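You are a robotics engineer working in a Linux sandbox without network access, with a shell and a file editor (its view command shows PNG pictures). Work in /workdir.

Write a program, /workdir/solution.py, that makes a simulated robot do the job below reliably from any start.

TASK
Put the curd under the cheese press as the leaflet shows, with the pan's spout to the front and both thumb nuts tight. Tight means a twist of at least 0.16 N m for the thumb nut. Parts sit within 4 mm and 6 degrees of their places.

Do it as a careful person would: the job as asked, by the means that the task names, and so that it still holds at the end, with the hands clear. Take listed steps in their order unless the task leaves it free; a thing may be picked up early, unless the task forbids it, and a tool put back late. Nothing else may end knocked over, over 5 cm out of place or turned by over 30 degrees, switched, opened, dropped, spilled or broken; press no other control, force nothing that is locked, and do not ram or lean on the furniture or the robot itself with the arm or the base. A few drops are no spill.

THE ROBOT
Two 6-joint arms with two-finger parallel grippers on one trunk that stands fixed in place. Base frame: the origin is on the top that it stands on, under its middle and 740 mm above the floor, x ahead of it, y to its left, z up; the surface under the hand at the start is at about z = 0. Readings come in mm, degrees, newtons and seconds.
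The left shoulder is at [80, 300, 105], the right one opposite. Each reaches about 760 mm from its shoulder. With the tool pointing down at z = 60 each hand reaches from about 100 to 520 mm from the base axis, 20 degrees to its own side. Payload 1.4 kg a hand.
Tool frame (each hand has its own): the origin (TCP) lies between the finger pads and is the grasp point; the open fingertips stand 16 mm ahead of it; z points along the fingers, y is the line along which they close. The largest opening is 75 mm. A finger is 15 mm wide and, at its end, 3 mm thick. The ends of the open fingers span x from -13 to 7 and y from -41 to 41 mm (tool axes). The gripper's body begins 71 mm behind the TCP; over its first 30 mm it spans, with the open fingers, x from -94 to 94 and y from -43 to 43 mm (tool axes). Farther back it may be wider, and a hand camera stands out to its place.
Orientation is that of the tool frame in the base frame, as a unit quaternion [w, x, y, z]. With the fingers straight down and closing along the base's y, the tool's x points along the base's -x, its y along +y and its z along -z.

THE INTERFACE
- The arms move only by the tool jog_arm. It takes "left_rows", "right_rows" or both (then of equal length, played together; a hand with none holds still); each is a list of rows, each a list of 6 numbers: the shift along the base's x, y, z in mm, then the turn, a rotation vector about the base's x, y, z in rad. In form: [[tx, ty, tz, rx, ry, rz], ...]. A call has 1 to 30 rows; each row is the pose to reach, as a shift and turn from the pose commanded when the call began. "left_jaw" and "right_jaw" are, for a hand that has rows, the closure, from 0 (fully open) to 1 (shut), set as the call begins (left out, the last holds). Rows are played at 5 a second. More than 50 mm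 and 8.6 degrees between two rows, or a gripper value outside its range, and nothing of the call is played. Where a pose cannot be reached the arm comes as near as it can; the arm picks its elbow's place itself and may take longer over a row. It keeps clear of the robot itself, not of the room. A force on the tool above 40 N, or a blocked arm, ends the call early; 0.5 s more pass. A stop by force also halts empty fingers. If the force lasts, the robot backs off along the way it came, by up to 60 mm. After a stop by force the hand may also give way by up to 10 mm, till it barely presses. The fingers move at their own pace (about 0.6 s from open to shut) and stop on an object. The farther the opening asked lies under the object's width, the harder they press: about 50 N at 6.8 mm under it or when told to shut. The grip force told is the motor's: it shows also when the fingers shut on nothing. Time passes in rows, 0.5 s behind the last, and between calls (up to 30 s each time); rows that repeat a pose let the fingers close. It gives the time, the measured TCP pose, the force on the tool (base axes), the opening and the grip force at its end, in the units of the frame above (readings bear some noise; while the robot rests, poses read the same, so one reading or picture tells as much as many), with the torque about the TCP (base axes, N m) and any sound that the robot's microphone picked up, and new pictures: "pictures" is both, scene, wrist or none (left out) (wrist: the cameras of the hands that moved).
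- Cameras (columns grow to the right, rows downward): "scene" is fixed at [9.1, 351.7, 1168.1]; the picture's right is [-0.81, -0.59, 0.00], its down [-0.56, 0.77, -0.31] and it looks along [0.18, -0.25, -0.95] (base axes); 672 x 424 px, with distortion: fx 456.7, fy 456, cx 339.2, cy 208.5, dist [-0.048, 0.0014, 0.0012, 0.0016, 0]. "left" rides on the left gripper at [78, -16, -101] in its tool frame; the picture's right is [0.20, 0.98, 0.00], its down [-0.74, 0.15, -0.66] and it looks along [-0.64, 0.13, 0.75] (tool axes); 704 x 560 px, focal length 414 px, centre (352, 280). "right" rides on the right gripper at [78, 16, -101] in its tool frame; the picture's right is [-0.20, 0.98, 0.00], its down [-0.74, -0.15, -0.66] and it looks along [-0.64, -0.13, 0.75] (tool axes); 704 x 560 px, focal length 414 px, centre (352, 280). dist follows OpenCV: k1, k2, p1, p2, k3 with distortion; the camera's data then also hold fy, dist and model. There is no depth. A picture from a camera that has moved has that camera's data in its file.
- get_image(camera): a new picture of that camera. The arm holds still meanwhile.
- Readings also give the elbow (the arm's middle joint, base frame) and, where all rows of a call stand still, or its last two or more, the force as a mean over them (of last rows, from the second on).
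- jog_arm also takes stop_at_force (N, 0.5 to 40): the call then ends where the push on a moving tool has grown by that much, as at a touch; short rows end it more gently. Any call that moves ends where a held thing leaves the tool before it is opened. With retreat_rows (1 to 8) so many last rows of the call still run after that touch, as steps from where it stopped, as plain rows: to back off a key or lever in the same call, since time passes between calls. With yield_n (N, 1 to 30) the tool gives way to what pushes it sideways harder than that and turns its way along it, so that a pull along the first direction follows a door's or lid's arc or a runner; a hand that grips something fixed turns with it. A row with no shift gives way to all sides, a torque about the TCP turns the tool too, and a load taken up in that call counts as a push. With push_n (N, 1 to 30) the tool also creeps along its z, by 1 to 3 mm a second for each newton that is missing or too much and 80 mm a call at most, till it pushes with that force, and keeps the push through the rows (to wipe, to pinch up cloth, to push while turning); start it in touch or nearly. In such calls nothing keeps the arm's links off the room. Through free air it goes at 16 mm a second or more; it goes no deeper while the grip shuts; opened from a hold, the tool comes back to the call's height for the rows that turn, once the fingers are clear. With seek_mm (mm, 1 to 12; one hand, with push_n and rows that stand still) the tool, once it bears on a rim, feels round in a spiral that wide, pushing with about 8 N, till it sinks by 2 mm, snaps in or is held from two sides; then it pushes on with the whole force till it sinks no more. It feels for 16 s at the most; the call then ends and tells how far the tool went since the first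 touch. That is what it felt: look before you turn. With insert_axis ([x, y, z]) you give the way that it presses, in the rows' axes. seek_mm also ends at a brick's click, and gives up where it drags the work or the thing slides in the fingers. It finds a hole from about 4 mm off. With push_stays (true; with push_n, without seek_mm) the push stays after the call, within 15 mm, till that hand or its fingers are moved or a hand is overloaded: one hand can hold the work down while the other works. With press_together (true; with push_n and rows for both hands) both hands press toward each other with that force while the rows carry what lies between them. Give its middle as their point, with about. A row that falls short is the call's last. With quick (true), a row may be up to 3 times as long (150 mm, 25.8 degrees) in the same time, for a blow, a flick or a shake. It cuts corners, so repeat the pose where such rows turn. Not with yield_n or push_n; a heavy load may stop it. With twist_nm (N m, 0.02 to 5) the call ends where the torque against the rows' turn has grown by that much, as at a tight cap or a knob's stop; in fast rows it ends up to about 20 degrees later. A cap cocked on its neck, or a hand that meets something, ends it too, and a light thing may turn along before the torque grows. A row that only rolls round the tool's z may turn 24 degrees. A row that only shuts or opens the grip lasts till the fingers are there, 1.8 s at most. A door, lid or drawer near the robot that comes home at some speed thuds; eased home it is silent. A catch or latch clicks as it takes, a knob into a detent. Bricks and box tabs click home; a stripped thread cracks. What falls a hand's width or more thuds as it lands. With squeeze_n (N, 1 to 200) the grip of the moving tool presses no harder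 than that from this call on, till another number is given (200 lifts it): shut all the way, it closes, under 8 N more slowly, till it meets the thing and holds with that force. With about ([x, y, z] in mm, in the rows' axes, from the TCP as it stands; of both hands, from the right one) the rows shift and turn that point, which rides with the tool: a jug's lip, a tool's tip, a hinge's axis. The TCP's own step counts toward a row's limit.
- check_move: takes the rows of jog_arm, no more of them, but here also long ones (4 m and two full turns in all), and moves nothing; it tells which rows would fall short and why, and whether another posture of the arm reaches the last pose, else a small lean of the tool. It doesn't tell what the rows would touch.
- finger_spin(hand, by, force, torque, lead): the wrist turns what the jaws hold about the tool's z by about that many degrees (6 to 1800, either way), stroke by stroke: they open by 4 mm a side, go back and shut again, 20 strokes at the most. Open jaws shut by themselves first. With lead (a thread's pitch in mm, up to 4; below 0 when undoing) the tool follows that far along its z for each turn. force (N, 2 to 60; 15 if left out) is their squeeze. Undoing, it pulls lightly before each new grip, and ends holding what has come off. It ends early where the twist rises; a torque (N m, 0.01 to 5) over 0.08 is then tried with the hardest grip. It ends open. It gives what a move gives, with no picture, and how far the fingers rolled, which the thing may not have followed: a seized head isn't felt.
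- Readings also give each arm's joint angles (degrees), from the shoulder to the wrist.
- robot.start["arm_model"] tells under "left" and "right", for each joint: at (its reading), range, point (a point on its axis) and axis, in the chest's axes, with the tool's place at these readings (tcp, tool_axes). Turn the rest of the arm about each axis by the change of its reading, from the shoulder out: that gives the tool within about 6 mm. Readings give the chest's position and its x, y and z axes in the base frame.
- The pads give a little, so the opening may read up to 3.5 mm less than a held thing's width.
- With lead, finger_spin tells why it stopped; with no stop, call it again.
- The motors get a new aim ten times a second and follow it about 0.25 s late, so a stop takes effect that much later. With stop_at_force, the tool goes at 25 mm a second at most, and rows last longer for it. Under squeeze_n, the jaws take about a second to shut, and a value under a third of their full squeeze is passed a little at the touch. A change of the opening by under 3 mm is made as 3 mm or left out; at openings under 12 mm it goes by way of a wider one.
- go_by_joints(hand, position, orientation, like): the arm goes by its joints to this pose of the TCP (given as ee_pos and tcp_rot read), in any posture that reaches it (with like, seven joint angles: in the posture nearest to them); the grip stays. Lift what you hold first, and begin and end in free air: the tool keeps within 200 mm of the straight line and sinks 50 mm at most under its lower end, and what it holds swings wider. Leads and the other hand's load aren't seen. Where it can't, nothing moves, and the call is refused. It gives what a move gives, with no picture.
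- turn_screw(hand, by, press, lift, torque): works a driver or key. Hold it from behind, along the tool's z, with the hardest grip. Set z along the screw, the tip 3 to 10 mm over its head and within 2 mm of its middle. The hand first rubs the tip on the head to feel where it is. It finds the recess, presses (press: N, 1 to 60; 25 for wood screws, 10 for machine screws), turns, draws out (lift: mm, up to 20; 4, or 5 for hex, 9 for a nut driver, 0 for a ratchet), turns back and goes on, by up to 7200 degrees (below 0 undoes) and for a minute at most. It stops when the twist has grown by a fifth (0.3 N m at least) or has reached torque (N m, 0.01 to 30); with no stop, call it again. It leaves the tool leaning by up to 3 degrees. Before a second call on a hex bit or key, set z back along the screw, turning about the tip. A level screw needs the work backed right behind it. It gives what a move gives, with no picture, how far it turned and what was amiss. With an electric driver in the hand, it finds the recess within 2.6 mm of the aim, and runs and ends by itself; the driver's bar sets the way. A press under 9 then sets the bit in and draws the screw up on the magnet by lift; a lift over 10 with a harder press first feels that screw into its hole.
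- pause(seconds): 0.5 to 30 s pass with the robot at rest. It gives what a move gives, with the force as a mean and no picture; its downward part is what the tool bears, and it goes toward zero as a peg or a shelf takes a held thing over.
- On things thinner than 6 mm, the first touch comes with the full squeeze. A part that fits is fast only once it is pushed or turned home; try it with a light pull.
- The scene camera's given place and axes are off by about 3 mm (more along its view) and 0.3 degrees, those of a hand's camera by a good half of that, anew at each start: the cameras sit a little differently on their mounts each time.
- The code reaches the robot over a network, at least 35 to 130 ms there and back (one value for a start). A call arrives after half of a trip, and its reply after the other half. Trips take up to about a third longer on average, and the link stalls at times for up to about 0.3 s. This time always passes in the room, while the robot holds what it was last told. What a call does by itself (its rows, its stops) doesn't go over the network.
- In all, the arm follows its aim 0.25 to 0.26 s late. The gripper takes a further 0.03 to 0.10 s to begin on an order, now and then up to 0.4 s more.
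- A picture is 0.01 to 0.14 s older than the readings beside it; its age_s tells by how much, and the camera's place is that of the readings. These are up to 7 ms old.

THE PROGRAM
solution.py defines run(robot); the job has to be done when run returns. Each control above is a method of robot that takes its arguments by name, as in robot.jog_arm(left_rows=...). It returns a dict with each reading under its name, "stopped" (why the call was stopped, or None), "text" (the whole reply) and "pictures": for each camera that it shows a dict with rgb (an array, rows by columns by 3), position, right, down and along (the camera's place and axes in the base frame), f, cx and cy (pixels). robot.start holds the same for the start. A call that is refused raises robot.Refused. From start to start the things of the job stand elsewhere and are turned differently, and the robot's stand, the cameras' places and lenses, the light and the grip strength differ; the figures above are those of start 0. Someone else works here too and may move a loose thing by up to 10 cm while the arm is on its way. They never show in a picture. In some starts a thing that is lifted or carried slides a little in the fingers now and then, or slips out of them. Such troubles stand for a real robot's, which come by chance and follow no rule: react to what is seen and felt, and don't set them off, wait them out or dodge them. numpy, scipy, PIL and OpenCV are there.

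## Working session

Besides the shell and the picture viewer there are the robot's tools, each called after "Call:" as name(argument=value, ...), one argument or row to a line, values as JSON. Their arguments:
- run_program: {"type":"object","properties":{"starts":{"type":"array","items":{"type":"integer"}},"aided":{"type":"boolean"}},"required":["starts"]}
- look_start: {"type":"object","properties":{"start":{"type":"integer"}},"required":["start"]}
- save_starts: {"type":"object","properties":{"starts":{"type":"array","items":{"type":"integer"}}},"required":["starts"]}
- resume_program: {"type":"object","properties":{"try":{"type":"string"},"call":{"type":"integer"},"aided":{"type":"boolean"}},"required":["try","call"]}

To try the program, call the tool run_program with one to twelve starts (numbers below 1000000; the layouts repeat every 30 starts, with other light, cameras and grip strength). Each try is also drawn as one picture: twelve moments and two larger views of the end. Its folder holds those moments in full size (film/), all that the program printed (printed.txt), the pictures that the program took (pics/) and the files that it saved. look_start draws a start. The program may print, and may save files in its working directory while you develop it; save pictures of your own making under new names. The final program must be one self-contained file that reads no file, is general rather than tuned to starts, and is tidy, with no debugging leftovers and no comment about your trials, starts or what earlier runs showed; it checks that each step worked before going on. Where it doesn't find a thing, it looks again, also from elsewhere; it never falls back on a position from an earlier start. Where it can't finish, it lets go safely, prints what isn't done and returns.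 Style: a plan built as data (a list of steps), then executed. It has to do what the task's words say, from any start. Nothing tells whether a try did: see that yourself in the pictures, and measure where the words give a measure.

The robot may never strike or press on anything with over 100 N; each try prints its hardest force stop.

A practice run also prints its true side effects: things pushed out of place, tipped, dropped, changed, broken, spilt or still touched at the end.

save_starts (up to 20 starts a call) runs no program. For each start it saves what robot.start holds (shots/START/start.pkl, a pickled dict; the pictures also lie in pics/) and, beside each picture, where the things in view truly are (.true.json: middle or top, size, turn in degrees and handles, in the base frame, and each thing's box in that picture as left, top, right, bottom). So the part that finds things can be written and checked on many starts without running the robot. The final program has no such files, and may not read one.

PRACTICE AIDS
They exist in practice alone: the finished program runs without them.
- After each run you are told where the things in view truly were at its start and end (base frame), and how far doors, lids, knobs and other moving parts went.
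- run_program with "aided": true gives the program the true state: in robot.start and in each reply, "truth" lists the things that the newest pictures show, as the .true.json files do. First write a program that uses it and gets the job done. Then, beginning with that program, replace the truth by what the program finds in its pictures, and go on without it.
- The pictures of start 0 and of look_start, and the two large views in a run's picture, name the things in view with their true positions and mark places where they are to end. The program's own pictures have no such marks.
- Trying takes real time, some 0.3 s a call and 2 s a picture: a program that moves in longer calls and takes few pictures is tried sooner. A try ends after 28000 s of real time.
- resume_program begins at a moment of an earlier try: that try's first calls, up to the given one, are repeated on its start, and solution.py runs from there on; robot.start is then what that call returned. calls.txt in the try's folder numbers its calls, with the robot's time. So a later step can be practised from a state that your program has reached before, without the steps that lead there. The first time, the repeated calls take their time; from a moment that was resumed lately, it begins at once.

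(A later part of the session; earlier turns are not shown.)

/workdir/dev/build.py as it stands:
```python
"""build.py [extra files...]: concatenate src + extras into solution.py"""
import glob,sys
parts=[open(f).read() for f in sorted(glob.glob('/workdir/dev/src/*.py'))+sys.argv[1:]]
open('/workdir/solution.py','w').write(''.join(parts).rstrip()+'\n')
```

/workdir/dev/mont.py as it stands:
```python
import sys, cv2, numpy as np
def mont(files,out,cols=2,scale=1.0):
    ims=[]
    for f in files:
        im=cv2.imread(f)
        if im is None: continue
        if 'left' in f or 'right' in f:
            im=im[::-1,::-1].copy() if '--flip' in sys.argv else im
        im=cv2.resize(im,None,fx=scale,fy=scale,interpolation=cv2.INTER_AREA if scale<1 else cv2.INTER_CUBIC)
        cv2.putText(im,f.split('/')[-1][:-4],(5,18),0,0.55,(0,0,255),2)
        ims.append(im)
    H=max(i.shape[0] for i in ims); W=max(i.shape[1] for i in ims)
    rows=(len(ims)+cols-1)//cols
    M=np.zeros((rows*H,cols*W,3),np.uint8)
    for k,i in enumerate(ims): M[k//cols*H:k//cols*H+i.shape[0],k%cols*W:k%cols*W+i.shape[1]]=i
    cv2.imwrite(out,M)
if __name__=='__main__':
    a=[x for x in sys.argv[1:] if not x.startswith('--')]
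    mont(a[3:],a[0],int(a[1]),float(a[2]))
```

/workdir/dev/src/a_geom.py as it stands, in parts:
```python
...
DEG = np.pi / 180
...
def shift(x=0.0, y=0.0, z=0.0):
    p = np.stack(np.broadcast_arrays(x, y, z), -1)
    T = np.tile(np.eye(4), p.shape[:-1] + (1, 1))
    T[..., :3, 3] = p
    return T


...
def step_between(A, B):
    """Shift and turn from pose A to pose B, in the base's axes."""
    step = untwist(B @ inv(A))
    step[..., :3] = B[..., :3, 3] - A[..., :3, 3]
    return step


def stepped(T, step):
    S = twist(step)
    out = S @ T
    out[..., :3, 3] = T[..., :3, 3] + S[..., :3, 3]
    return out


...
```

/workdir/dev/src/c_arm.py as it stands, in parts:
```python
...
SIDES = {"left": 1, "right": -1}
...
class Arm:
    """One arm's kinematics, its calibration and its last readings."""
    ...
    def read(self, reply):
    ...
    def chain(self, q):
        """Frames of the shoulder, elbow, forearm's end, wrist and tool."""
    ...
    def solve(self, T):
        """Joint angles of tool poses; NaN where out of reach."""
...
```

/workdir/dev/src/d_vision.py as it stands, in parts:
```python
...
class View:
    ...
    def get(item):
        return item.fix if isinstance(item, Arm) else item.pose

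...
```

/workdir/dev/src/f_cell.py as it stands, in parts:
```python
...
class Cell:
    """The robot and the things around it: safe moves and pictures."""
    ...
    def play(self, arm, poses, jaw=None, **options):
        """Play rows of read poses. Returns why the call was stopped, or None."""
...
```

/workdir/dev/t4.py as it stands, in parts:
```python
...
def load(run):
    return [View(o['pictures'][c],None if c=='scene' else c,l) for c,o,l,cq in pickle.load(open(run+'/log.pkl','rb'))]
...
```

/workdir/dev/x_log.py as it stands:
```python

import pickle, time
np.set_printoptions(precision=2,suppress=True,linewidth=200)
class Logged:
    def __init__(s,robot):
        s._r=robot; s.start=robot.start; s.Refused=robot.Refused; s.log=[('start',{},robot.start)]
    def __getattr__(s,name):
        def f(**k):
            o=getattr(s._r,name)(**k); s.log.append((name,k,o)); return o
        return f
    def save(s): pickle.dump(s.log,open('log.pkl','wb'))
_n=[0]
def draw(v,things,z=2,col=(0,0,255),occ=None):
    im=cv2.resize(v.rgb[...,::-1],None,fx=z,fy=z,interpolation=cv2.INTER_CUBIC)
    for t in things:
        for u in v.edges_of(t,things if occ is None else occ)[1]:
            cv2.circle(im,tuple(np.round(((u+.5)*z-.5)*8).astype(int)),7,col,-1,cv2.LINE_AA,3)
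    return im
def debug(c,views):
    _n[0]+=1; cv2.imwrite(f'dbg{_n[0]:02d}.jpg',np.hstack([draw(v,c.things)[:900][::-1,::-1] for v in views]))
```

```bash
cd /workdir/dev; cat > t25.py <<'E'
exec(open('lib.py').read())
run=sys.argv[1]; lo,hi=int(sys.argv[2]),int(sys.argv[3])
log=pickle.load(open(f'/workdir/runs/{run}/log.pkl','rb'))
arms=[Arm(h) for h in SIDES]
for a in arms: a.read(log[0][2]); a.aim=a.reading
for i,(n,k,o) in enumerate(log[1:],1):
    if n=='get_image': continue
    prev={a:a.reading for a in arms}
    for a in arms: a.read(o)
    for a in arms:
        rows=k.get(a.hand+'_rows')
        if rows:
            a.aim=stepped(a.aim,np.array(rows[-1]))
            if lo<=i<=hi: print(i,a.hand[0],len(rows),'cmd',np.array(rows[-1][:3]),'went',step_between(prev[a],a.reading)[:3],'lag',step_between(a.aim,a.reading)/[1,1,1,DEG,DEG,DEG],'F',a.force,a.opening,(o['stopped'] or '')[:20])
            if o['stopped']: a.aim=a.reading
E
python t25.py 011_start0 42 112; python mont.py v.png 1 0.5 ../runs/011_start0/dbg02.jpg ../runs/011_start0/dbg03.jpg
```

```text
42 l 6 cmd [ -0.37  -3.93 -31.91] went [ -0.8  -3.7 -29.8] lag [ 0.63  1.71  3.12  0.32 -0.48 -0.04] F [-0.6  0.5 -0.1] 18.0 
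43 l 2 cmd [ 0.57 -0.49 -5.1 ] went [-0.1  0.  -0.5] lag [-0.05  2.2   7.72  0.42 -0.65 -0.05] F [-0.7  0.8  2.8] 18.0 
44 l 2 cmd [ 0.67 -0.49 -4.6 ] went [ 0.  -0.3 -0.3] lag [-0.72  2.39 12.02  0.52 -0.81  0.03] F [0.1 0.6 5.9] 18.0 
45 l 2 cmd [ 0.67 -0.19 -4.3 ] went [ 0.1  0.  -0.2] lag [-1.3   2.57 16.13  0.62 -0.98  0.11] F [-0.8  0.4  8. ] 18.0 
46 l 4 cmd [0. 0. 0.] went [ 0.8 -0.2 -2.5] lag [-0.5   2.37 13.63  0.57 -0.82  0.11] F [-0.5 -0.1  7.7] 2.6 
47 l 8 cmd [ 0.31  0.11 36.7 ] went [ 1.3 -0.1 16.9] lag [ 0.49  2.17 -6.17  0.54 -0.04 -0.  ] F [-1.1  0.6 -2.7] 2.6 
49 l 19 cmd [ -52.94 -292.68   37.35] went [ -51.2 -293.4   35.8] lag [ 2.23  1.44 -7.72  0.96  0.02  0.47] F [ 1.2 -0.6 -2.2] 2.6 
50 r 19 cmd [-103.45  303.37 -252.12] went [-101.4  304.7 -249.3] lag [ 0.95  1.06  1.3   0.35  0.21 -0.13] F [ 0.9 -0.4  0.7] 0.0 
51 l 5 cmd [ -1.72   0.43 -16.46] went [ -2.4   0.9 -16.6] lag [ 1.45  1.91 -7.86  1.08  0.08  0.39] F [ 0.5  0.9 -2.5] 2.6 
52 l 2 cmd [ 0.68 -0.47  0.14] went [ 0.  -0.1  0. ] lag [ 0.77  2.28 -8.    1.28  0.06  0.39] F [-0.4  0.7 -1.2] 2.6 
53 l 2 cmd [ 0.68 -0.37  0.14] went [0.3 0.3 0. ] lag [ 0.39  2.95 -8.15  1.4   0.12  0.3 ] F [-0.6  0.4 -2.5] 2.6 
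54 l 2 cmd [ 0.38 -0.67  0.14] went [ 1.  -2.3  0.7] lag [ 1.02  1.32 -7.59  0.87  0.02  0.3 ] F [ 0.4  0.  -1.7] 2.6 
57 l 2 cmd [-1.24  0.49 -1.28] went [-0.9  0.2 -0.7] lag [ 1.36  1.03 -7.01  0.8  -0.36  0.16] F [ 0.6 -0.2 -1.5] 2.6 
58 l 2 cmd [-0.34  0.29 -0.58] went [-0.4 -0.2 -0.2] lag [ 1.3   0.54 -6.63  0.49 -0.47  0.17] F [ 0.2 -0.4 -2.7] 2.6 
61 l 2 cmd [-0.01  0.39 -1.47] went [0.1 0.5 0.4] lag [ 1.41  0.65 -4.76  0.44 -0.43  0.11] F [-0.1  0.5 -2.7] 2.6 
62 l 2 cmd [-0.11 -0.11 -1.87] went [ 0.1 -0.2 -0.6] lag [ 1.62  0.57 -3.5   0.39 -0.55  0.06] F [ 0.6  0.5 -1.4] 2.6 
63 l 2 cmd [-0.21  0.09 -1.27] went [-0.2  0.2 -0.5] lag [ 1.63  0.68 -2.73  0.33 -0.51  0.01] F [-0.4 -0.6 -2.4] 2.6 
64 l 2 cmd [-0.01 -0.11 -0.77] went [-0.1 -0.1 -1. ] lag [ 1.54  0.7  -2.96  0.36 -0.38 -0.05] F [-0.6 -0.1 -2.8] 2.6 
65 l 6 cmd [ -0.09  -0.15 -11.52] went [ 0.7  0.1 -1.6] lag [ 2.33  0.95  6.95  0.19 -0.55 -0.04] F [-0.8  0.5 -1.9] 2.6 stopped in row 3 (le
66 l 4 cmd [0. 0. 0.] went [-0.3  0.1 -1.1] lag [-0.3   0.1  -1.1   0.   -0.16  0.01] F [-0.2 -0.2  0. ] 17.7 
67 l 7 cmd [ 0.43  5.14 44.69] went [ 0.2  3.8 42.9] lag [-0.53 -1.24 -2.89  0.23  0.08  0.16] F [ 1.1 -1.2  0.2] 17.7 
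70 r 19 cmd [ 102.33 -304.27  250.55] went [ 101.4 -304.4  249.4] lag [ 0.02  0.73 -0.14  0.09  0.01 -0.3 ] F [ 0.   0.8 -0.6] 0.0 
71 l 19 cmd [ 22.15 177.08 135.2 ] went [ 21.6 176.7 134.4] lag [-1.08 -1.52 -3.8  -0.31 -0.08 -0.29] F [ 0.2 -0.2  0.6] 17.7 
72 l 19 cmd [-52.02 140.29 123.44] went [-52.6 141.1 125.9] lag [-1.66 -0.71 -1.34  0.79 -0.49  0.09] F [-0.1 -0.6 -0.9] 17.7 
73 l 26 cmd [ 116.56 -379.32 -191.86] went [ 115.3 -377.7 -191.4] lag [-2.93  0.91 -0.88 -0.67  0.42  0.  ] F [-0.9  0.5 -0.9] 21.6 
75 l 8 cmd [ 26.84 -27.82 -54.18] went [ 27.2 -28.  -52.6] lag [-2.56  0.73  0.7  -0.65  0.6   0.24] F [-0.7  0.3 -0.5] 21.6 
77 l 6 cmd [ 12.77 -13.65 -27.95] went [ 12.5 -14.1 -27.6] lag [-2.83  0.28  1.05 -0.47  0.58  0.18] F [ 0.   1.2 -0.4] 21.6 
78 l 2 cmd [ 1.47 -0.8  -2.78] went [ 2.8 -1.5 -3.4] lag [-1.5  -0.42  0.43 -0.7   0.3  -0.12] F [ 0.9 -1.3  1.1] 21.6 
79 l 2 cmd [-1.33  0.7   0.62] went [-1.9  0.6 -1.5] lag [-2.07 -0.52 -1.69 -0.47  0.41 -0.15] F [-1.2  0.1 -0.5] 21.6 
80 l 2 cmd [0.57 0.1  2.12] went [ 1.1  0.7 -0.2] lag [-1.53  0.08 -4.01 -0.42  0.44 -0.15] F [ 2.8 -3.7  1.2] 21.6 
81 l 4 cmd [0. 0. 0.] went [-1.9  0.3  1.4] lag [-3.43  0.38 -2.61 -0.18  0.74 -0.12] F [ 0.3 -1.   0.5] 3.6 
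82 l 7 cmd [-1.48  1.66 33.91] went [-6.5  8.8 15.6] lag [ -8.45   7.53 -20.92   2.54   2.71   0.08] F [-1.  -0.2 -4.8] 3.6 
84 l 16 cmd [-132.11   60.35   33.48] went [-121.5   57.7   37.7] lag [  2.16   4.87 -16.71   2.78   0.78   0.35] F [ 1.2 -0.8 -3.6] 3.6 
85 r 22 cmd [ -99.07  313.63 -216.36] went [ -98.4  313.5 -215. ] lag [ 0.59  0.5   1.62  0.79  0.5  -0.28] F [ 0.  -0.7 -0.3] 0.0 
86 l 6 cmd [-10.47   2.38 -22.21] went [-11.4   1.7 -16.9] lag [  1.03   4.2  -11.4    1.72   0.81   0.03] F [ 0.9 -0.5 -1.7] 3.6 
87 l 5 cmd [ 0.93  0.68 -5.31] went [-0.4 -0.1  0. ] lag [-0.3   3.42 -6.09  0.87  0.43 -0.31] F [-0.1  1.4 -1.2] 3.6 
88 l 2 cmd [ 1.33  0.78 -5.31] went [ 0.1  0.1 -0.3] lag [-1.53  2.74 -1.08  0.15  0.24 -0.31] F [-0.4  1.2 -0.1] 3.6 
89 l 2 cmd [ 1.23  0.68 -5.01] went [-0.1 -0.1 -0.3] lag [-2.86  1.96  3.63 -0.42  0.02 -0.31] F [-1.7  1.8  1.3] 3.6 
92 l 5 cmd [-0.42  0.83 -4.59] went [ 0.2 -0.4 -0.2] lag [-2.24  0.73  8.02 -1.41  0.36 -0.22] F [-0.3  2.2  1.4] 3.6 
93 l 2 cmd [-0.62  1.23 -4.39] went [ 0.   0.  -0.1] lag [-1.62 -0.51 12.31 -2.24  0.54 -0.  ] F [-0.6  1.9  3.9] 3.6 
94 l 2 cmd [-0.62  1.23 -4.29] went [-0.2 -0.5  0.3] lag [-1.2  -2.24 16.9  -2.72  0.22  0.08] F [1.3 1.4 5.2] 3.6 
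95 l 2 cmd [-0.42  1.73 -4.59] went [ 0.2  0.1 -0.4] lag [-0.58 -3.87 21.09 -3.14 -0.23  0.04] F [1.2 1.8 8. ] 3.6 
98 l 2 cmd [-0.56  1.79 -4.69] went [-0.3  0.7 -0.2] lag [-0.32 -4.96 25.58 -4.23 -0.15  0.28] F [1.6 3.3 9.4] 3.6 
99 l 5 cmd [-0.26  1.09 -4.49] went [ 0.  -0.4  0. ] lag [-0.06 -6.45 30.08 -5.03 -0.32  0.33] F [ 0.4  2.3 10. ] 3.6 
100 l 2 cmd [-0.26  1.49 -4.49] went [ 0.3  0.4 -0.4] lag [ 0.5  -7.53 34.17 -5.75 -0.58  0.43] F [-0.1  3.5 11.4] 3.6 
101 l 2 cmd [-0.56  1.09 -4.09] went [-0.1 -0.3 -0.5] lag [ 0.96 -8.92 37.77 -6.22 -0.81  0.43] F [ 1.1  4.2 12.6] 3.6 
104 l 5 cmd [-0.45  1.58 -5.42] went [ 0.2  1.3 -0.9] lag [ 1.61 -9.2  42.29 -6.79 -1.02  0.65] F [-1.3  6.1 13.3] 3.6 
105 l 2 cmd [-0.65  0.28 -4.52] went [ 0.9  1.2 -1.2] lag [ 3.16 -8.28 45.6  -6.72 -1.47  0.83] F [-0.4  6.2 14.4] 3.6 
106 l 2 cmd [-1.55 -0.92 -3.32] went [-0.1  0.  -0.2] lag [ 4.6  -7.37 48.72 -6.74 -1.86  0.95] F [ 0.3  7.  15.7] 3.6 
107 l 2 cmd [-1.45 -0.92 -3.12] went [ 0.2  0.  -0.3] lag [ 6.25 -6.45 51.54 -6.83 -2.17  1.04] F [ 0.8  7.4 17.5] 3.6 
108 l 6 cmd [ -0.07  -0.13 -10.52] went [-0.8  1.2  2.6] lag [ 5.52 -5.12 64.66 -7.26 -1.71  1.38] F [0.4 2.  2.3] 3.6 stopped in row 3 (le
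109 l 4 cmd [0. 0. 0.] went [0.5 0.8 0.1] lag [0.5  0.8  0.1  0.02 0.2  0.11] F [-0.6 -0.5 -0.4] 22.4 
110 l 7 cmd [ 5.63 24.62 37.15] went [ 5.9 22.3 29.7] lag [ 0.77 -1.52 -7.35  0.93 -0.12  0.09] F [ 0.2  0.5 -0.7] 22.4 
```

View /workdir/runs/011_start0/dbg03.jpg

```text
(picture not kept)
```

```bash
cd /workdir; cat > solution.py <<'E'
import numpy as np
np.set_printoptions(precision=1,suppress=True,linewidth=200)
def run(robot):
    p0=np.array(robot.start['left_ee_pos']); aim=np.zeros(3)
    def go(d,n=2):
        nonlocal aim
        r=robot.jog_arm(left_rows=[list(map(float,d))+[0,0,0]]*n); aim=aim+d
        return np.array(r['left_ee_pos'])-p0, np.array(r['left_ft_force'])
    for k in range(3):
        r=robot.pause(seconds=3); print('pause',np.array(r['left_ee_pos'])-p0,r['left_ft_force'])
    print('zero',[go(np.zeros(3))[0].round(1).tolist() for _ in range(5)])
    for ax in range(3):
        out=[]
        for s in [1]*6+[-1]*12+[1]*6:
            p,f=go(np.eye(3)[ax]*s); out.append((aim[ax],p[ax],np.abs(np.delete(p,ax)).max(),f[ax]))
        print('axis',ax); print(np.array(out).T)
    for k in range(3):
        r=robot.pause(seconds=3); print('pause',np.array(r['left_ee_pos'])-p0,r['left_ft_force'])
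E
```

```text
(no output)
```

Call:
resume_program(
  try="011_start0",
  call=50,
)

```text
start 0: the program ran to its end; ended at 239 s after 83 calls; force stops 0; side effects: press tray is still touched; picture: runs/012_start0/film.png
truly, at the start (base frame, mm): whey pan middle [357.0, 241.0, 10.0], turned -58.0 degrees; curd mould middle [451.0, -131.0, 41.0], turned -114.0 degrees; wooden follower middle [467.0, -289.0, 32.0], turned 40.0 degrees; cross bar middle [406.0, 459.0, 10.0], turned 156.0 degrees; coil spring middle [155.0, -105.0, 15.0], turned -171.0 degrees; coil spring middle [262.0, -212.0, 15.0], turned -6.0 degrees; thumb nut middle [213.0, 364.0, 7.0], turned 73.0 degrees; thumb nut middle [338.0, 365.0, 7.0], turned 90.0 degrees; leaflet middle [642.0, 8.0, 133.0], turned -87.0 degrees
truly, at the end (base frame, mm): whey pan middle [283.0, -22.0, 56.0], turned -90.0 degrees; curd mould middle [451.0, -131.0, 41.0], turned -114.0 degrees; wooden follower middle [467.0, -289.0, 32.0], turned 40.0 degrees; cross bar middle [406.0, 459.0, 10.0], turned 156.0 degrees; coil spring middle [155.0, -105.0, 15.0], turned -171.0 degrees; coil spring middle [262.0, -212.0, 15.0], turned -6.0 degrees; thumb nut middle [213.0, 364.0, 7.0], turned 73.0 degrees; thumb nut middle [338.0, 365.0, 7.0], turned 90.0 degrees; leaflet middle [642.0, 8.0, 133.0], turned -87.0 degrees
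pause [-0.1  0.   0. ] [-0.7, 0.6, -2.3]
pause [-0.1  0.   0. ] [0.3, 0.5, -1.8]
pause [-0.2  0.   0. ] [0.6, -0.5, -1.8]
zero [[-0.2, 0.0, 0.0], [-0.2, 0.0, 0.1], [-0.2, 0.0, 0.1], [-0.3, 0.0, 0.1], [-0.3, 0.0, 0.1]]
axis 0
[[ 1.   2.   3.   4.   5.   6.   5.   4.   3.   2.   1.   0.  -1.  -2.  -3.  -4.  -5.  -6.  -5.  -4.  -3.  -2.  -1.   0. ]
 [ 0.1  0.9  1.4  2.8  3.7  4.8  4.6  4.4  2.7  1.6  1.3  0.1 -0.4 -1.8 -2.2 -4.6 -5.2 -5.9 -5.5 -4.8 -4.4 -4.2 -2.4 -1.2]
 [ 0.2  0.7  0.8  2.7  3.4  3.3  3.4  3.3  0.8  0.4  0.4  0.1  0.3  0.3  0.7  0.4  0.4  0.6  0.5  0.2  0.3  0.4  2.4  2.9]
 [ 0.5 -0.9 -0.2 -0.4 -0.8 -1.  -0.3  0.4  0.2 -0.9  1.1  0.4  0.1 -0.3  0.6  0.5  0.7  0.9  0.2  0.7  0.1 -1.2 -0.7 -1.1]]
axis 1
[[ 1.   2.   3.   4.   5.   6.   5.   4.   3.   2.   1.   0.  -1.  -2.  -3.  -4.  -5.  -6.  -5.  -4.  -3.  -2.  -1.   0. ]
 [-1.1  0.5  0.5  2.5  3.9  4.8  4.5  4.1  2.7  1.6  1.  -0.3 -0.3 -1.6 -1.6 -3.8 -3.8 -5.4 -5.4 -5.1 -4.5 -2.8 -2.2 -0.7]
 [ 2.9  1.7  1.7  1.1  1.1  1.8  2.1  1.5  2.4  2.6  2.9  3.1  3.2  3.4  3.4  2.8  2.8  3.1  3.1  3.2  2.6  0.5  0.5  1.3]
 [ 0.7 -1.1 -0.5 -1.  -0.4 -0.9 -0.2  0.2  1.1  0.4 -0.1  0.9  0.3  0.6  0.4  1.5  0.8  1.3  0.4  0.3 -0.1 -1.  -1.3 -0.2]]
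axis 2
[[ 1.   2.   3.   4.   5.   6.   5.   4.   3.   2.   1.   0.  -1.  -2.  -3.  -4.  -5.  -6.  -5.  -4.  -3.  -2.  -1.   0. ]
 [-0.5 -0.4 -0.1  2.6  4.4  5.6  5.5  4.3  3.8  2.3  0.7 -0.5 -1.7 -2.7 -2.8 -3.1 -5.1 -5.2 -5.1 -5.  -4.8 -4.7 -1.9 -1.7]
 [ 1.3  1.3  1.4  1.   1.5  1.4  1.4  0.9  1.3  1.3  1.2  1.3  1.5  1.5  1.6  1.4  1.8  1.7  1.4  1.6  1.6  1.5  1.3  1.5]
 [-2.6 -2.9 -2.5 -2.5 -2.5 -2.4 -2.2 -2.  -2.3 -2.9 -1.6 -1.6 -2.7 -2.7 -2.2 -2.3 -2.9 -2.3 -3.1 -2.7 -2.8 -1.9 -3.  -2.6]]
pause [-1.4 -0.9 -1.6] [0.3, 0.3, -3.4]
pause [-1.4 -0.9 -1.5] [-0.3, -0.4, -2.6]
pause [-1.4 -0.9 -1.4] [0.2, 0.1, -2.8]
```

```bash
cd /workdir/dev; cat > x_exp.py <<'E'
def run(robot):
    robot=Logged(robot); c=Cell(robot); a=c.arms[0]
    a.aim=shift(z=8)@a.reading; q0=a.solve(a.aim); r0=a.q.copy(); qa=q0.copy()
    for j,st in enumerate((.12,.12,.15,.25,.3,.4)):
        out=[]
        for s in [1]*6+[-1]*12+[1]*6:
            qa[j]+=s*st*DEG; c.play(a,np.array([a.chain(qa)[4]]*2)); out.append(((qa-q0)[j]/DEG,(a.q-r0)[j]/DEG))
        print('joint',j,(a.q-r0)/DEG); print(np.array(out).T)
    robot.save()
E
python build.py x_log.py x_exp.py
```

```text
(no output)
```

Call:
resume_program(
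  try="011_start0",
  call=50,
)

```text
start 0: the program ran to its end; ended at 285 s after 144 calls; force stops 0; side effects: press tray is still touched; picture: runs/013_start0/film.png
truly, at the start (base frame, mm): whey pan middle [357.0, 241.0, 10.0], turned -58.0 degrees; curd mould middle [451.0, -131.0, 41.0], turned -114.0 degrees; wooden follower middle [467.0, -289.0, 32.0], turned 40.0 degrees; cross bar middle [406.0, 459.0, 10.0], turned 156.0 degrees; coil spring middle [155.0, -105.0, 15.0], turned -171.0 degrees; coil spring middle [262.0, -212.0, 15.0], turned -6.0 degrees; thumb nut middle [213.0, 364.0, 7.0], turned 73.0 degrees; thumb nut middle [338.0, 365.0, 7.0], turned 90.0 degrees; leaflet middle [642.0, 8.0, 133.0], turned -87.0 degrees
truly, at the end (base frame, mm): whey pan middle [284.0, -22.0, 60.0], turned -90.0 degrees; curd mould middle [451.0, -131.0, 41.0], turned -114.0 degrees; wooden follower middle [467.0, -289.0, 32.0], turned 40.0 degrees; cross bar middle [406.0, 459.0, 10.0], turned 156.0 degrees; coil spring middle [155.0, -105.0, 15.0], turned -171.0 degrees; coil spring middle [262.0, -212.0, 15.0], turned -6.0 degrees; thumb nut middle [213.0, 364.0, 7.0], turned 73.0 degrees; thumb nut middle [338.0, 365.0, 7.0], turned 90.0 degrees; leaflet middle [642.0, 8.0, 133.0], turned -87.0 degrees
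joint 0 [-0.08 -0.29  0.13  0.06 -0.01 -0.4 ]
[[ 0.12  0.24  0.36  0.48  0.6   0.72  0.6   0.48  0.36  0.24  0.12  0.   -0.12 -0.24 -0.36 -0.48 -0.6  -0.72 -0.6  -0.48 -0.36 -0.24 -0.12  0.  ]
 [ 0.01  0.13  0.26  0.43  0.54  0.71  0.66  0.57  0.57  0.51  0.39  0.29  0.18  0.04 -0.08 -0.09 -0.22 -0.36 -0.29 -0.29 -0.17 -0.11 -0.11 -0.08]]
joint 1 [ 0.05 -0.31  0.08  0.13  0.   -0.27]
[[ 0.12  0.24  0.36  0.48  0.6   0.72  0.6   0.48  0.36  0.24  0.12  0.   -0.12 -0.24 -0.36 -0.48 -0.6  -0.72 -0.6  -0.48 -0.36 -0.24 -0.12  0.  ]
 [-0.23 -0.22 -0.23 -0.03  0.   -0.    0.09  0.12 -0.04 -0.13 -0.02 -0.06 -0.22 -0.29 -0.25 -0.23 -0.46 -0.29 -0.37 -0.37 -0.46 -0.29 -0.33 -0.31]]
joint 2 [ 0.1  -0.3   0.38 -0.31  0.01 -0.38]
[[ 0.15  0.3   0.45  0.6   0.75  0.9   0.75  0.6   0.45  0.3   0.15  0.   -0.15 -0.3  -0.45 -0.6  -0.75 -0.9  -0.75 -0.6  -0.45 -0.3  -0.15  0.  ]
 [ 0.04  0.09  0.16  0.18  1.12  1.    0.98  0.76  0.76  0.61  0.03  0.03 -0.08  0.13 -0.15 -0.04 -0.46 -0.09 -0.11 -0.32 -0.36  0.2   0.18  0.38]]
joint 3 [ 0.14 -0.32  0.13 -0.03  0.01 -0.34]
[[ 0.25  0.5   0.75  1.    1.25  1.5   1.25  1.    0.75  0.5   0.25  0.   -0.25 -0.5  -0.75 -1.   -1.25 -1.5  -1.25 -1.   -0.75 -0.5  -0.25  0.  ]
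 [-0.32  0.43  0.34  0.9   1.02  1.6   1.06  1.06  0.83  0.88  0.2   0.15 -0.04 -0.3  -0.36 -0.45 -0.99 -1.77 -1.63 -1.23 -1.21 -0.93 -0.87 -0.03]]
joint 4 [ 0.09 -0.28  0.05 -0.03 -0.45 -0.29]
[[ 0.3   0.6   0.9   1.2   1.5   1.8   1.5   1.2   0.9   0.6   0.3   0.   -0.3  -0.6  -0.9  -1.2  -1.5  -1.8  -1.5  -1.2  -0.9  -0.6  -0.3   0.  ]
 [ 0.    0.24  0.59  0.93  1.04  1.27  1.27  1.27  0.81  0.81  0.47  0.24 -0.11 -0.33 -0.68 -0.9  -1.14 -1.6  -1.6  -1.61 -1.15 -0.8  -0.68 -0.45]]
joint 5 [ 0.06 -0.26 -0.12  0.03 -0.22 -0.65]
[[ 0.4   0.8   1.2   1.6   2.    2.4   2.    1.6   1.2   0.8   0.4   0.   -0.4  -0.8  -1.2  -1.6  -2.   -2.4  -2.   -1.6  -1.2  -0.8  -0.4   0.  ]
 [ 0.05  0.21  0.49  0.81  1.26  1.75  1.57  1.27  1.27  0.78  0.44 -0.27 -0.43 -0.86 -1.09 -1.59 -2.06 -2.45 -2.37 -2.05 -1.81 -1.4  -0.81 -0.65]]
```

View /workdir/runs/011_start0/dbg02.jpg

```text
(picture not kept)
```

```bash
cd /workdir/dev; cat > t26.py <<'E'
exec(open('lib.py').read())
log=pickle.load(open(f'/workdir/runs/011_start0/log.pkl','rb'))
arms=[Arm(h) for h in SIDES]
for a in arms: a.read(log[0][2]); a.aim=a.reading
R=[]
for i,(n,k,o) in enumerate(log[1:],1):
    if n=='get_image': continue
    for a in arms: a.read(o)
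    for a in arms:
        rows=k.get(a.hand+'_rows')
        if rows:
            a.aim=stepped(a.aim,np.array(rows[-1]))
            if o['stopped']: a.aim=a.reading; continue
            J=step_between(a.chain(a.q)[4],a.chain(a.q+1e-5*np.eye(6))[4])/1e-5
            tau=J@np.r_[a.force/1000,a.torque]; lag=a.q-a.solve(a.aim)
            R.append(np.r_[tau,lag])
            if i in (10,20,30,45,47,49,60,64,82,84,95,101,107,124,125): print(i,a.hand[0],tau,lag/DEG,a.force,a.torque)
R=np.array(R)
for j in range(6): 
    p=np.polyfit(R[:,j],R[:,6+j],1); print(j,'K',1/p[0],'off',p[1]/DEG,'res',np.std(R[:,6+j]-np.polyval(p,R[:,j]))/DEG)
E
python t26.py
```

```text
10 l [-0.11  0.29  0.37  0.11  0.17  0.01] [0.1  0.09 0.04 0.14 0.05 0.07] [ 0.2  0.3 -1.2] [-0.02  0.01  0.02]
20 r [-0.1  -0.13 -0.37 -0.2  -0.06  0.04] [ 0.22 -0.25 -0.04  0.1   0.23 -0.06] [ 0.  -0.5  1.3] [ 0.    0.04 -0.01]
30 r [-0.08  0.05  0.06  0.01  0.07 -0.04] [-0.21 -0.14  0.3  -0.15 -0.48 -0.14] [ 0.4 -0.3 -0.2] [0.   0.01 0.02]
45 l [-0.07 -2.45 -1.46  0.38  0.17 -0.03] [-0.07 -2.31 -0.59  1.97  0.69  0.01] [-0.8  0.4  8. ] [-0.07  0.07 -0.06]
47 l [-0.21  0.85  0.86  0.13  0.18  0.02] [-0.09  0.42  0.9  -1.32  0.54 -0.11] [-1.1  0.6 -2.7] [ 0.15 -0.11  0.01]
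49 l [-0.18  0.82  0.19 -0.37  0.18 -0.06] [-0.12  0.94  0.3  -0.54  0.65  0.31] [ 1.2 -0.6 -2.2] [ 0.08 -0.12  0.  ]
64 l [ 0.2   1.06  0.67 -0.04  0.04  0.02] [-0.01  0.19  0.4  -0.57  0.52 -0.09] [-0.6 -0.1 -2.8] [ 0.06 -0.17  0.01]
82 l [ 0.51  2.6   1.66  0.54 -0.01 -0.08] [ 0.04 -0.99  5.42 -0.72  0.06  0.1 ] [-1.  -0.2 -4.8] [ 0.11 -0.12 -0.04]
84 l [-0.16  1.37  0.6  -0.34  0.37 -0.18] [-0.08  1.61  0.61  0.33  1.59 -0.26] [ 1.2 -0.8 -3.6] [-0.01 -0.2   0.  ]
95 l [-0.85 -3.27 -2.34 -0.32 -0.36  0.01] [-0.4  -1.82 -1.36  0.73 -2.14  0.29] [1.2 1.8 8. ] [-0.24  0.2  -0.04]
101 l [-1.37 -5.06 -3.24 -0.06 -0.5   0.04] [-0.77 -3.6  -1.93  0.28 -3.88  0.8 ] [ 1.1  4.2 12.6] [-0.3   0.39 -0.15]
107 l [-2.06 -7.03 -4.12  0.3  -0.49  0.04] [-1.31 -4.98 -3.04  1.42 -3.34  0.66] [ 0.8  7.4 17.5] [-0.37  0.49 -0.25]
125 r [ 0.14  0.31  0.11 -0.12 -0.06  0.03] [-0.16  1.51 -1.93  1.73  0.17  0.96] [ 0.   0.7 -0.8] [ 0.   -0.01 -0.03]
0 K 100.98970629290622 off -0.038953125172446326 res 0.1983293841120033
1 K 82.72147791423941 off -0.08755694959012818 res 0.5672497875917233
2 K 78.69409910243569 off 0.2029708782638737 res 0.9106431145201603
3 K 56.372199606050955 off 0.042022533808607314 res 0.7527057791603702
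4 K 10.993369481312742 off -0.23085352146997315 res 0.5764484380741584
5 K 20.64440010707891 off 0.15666086680971278 res 0.3589906813370158
```

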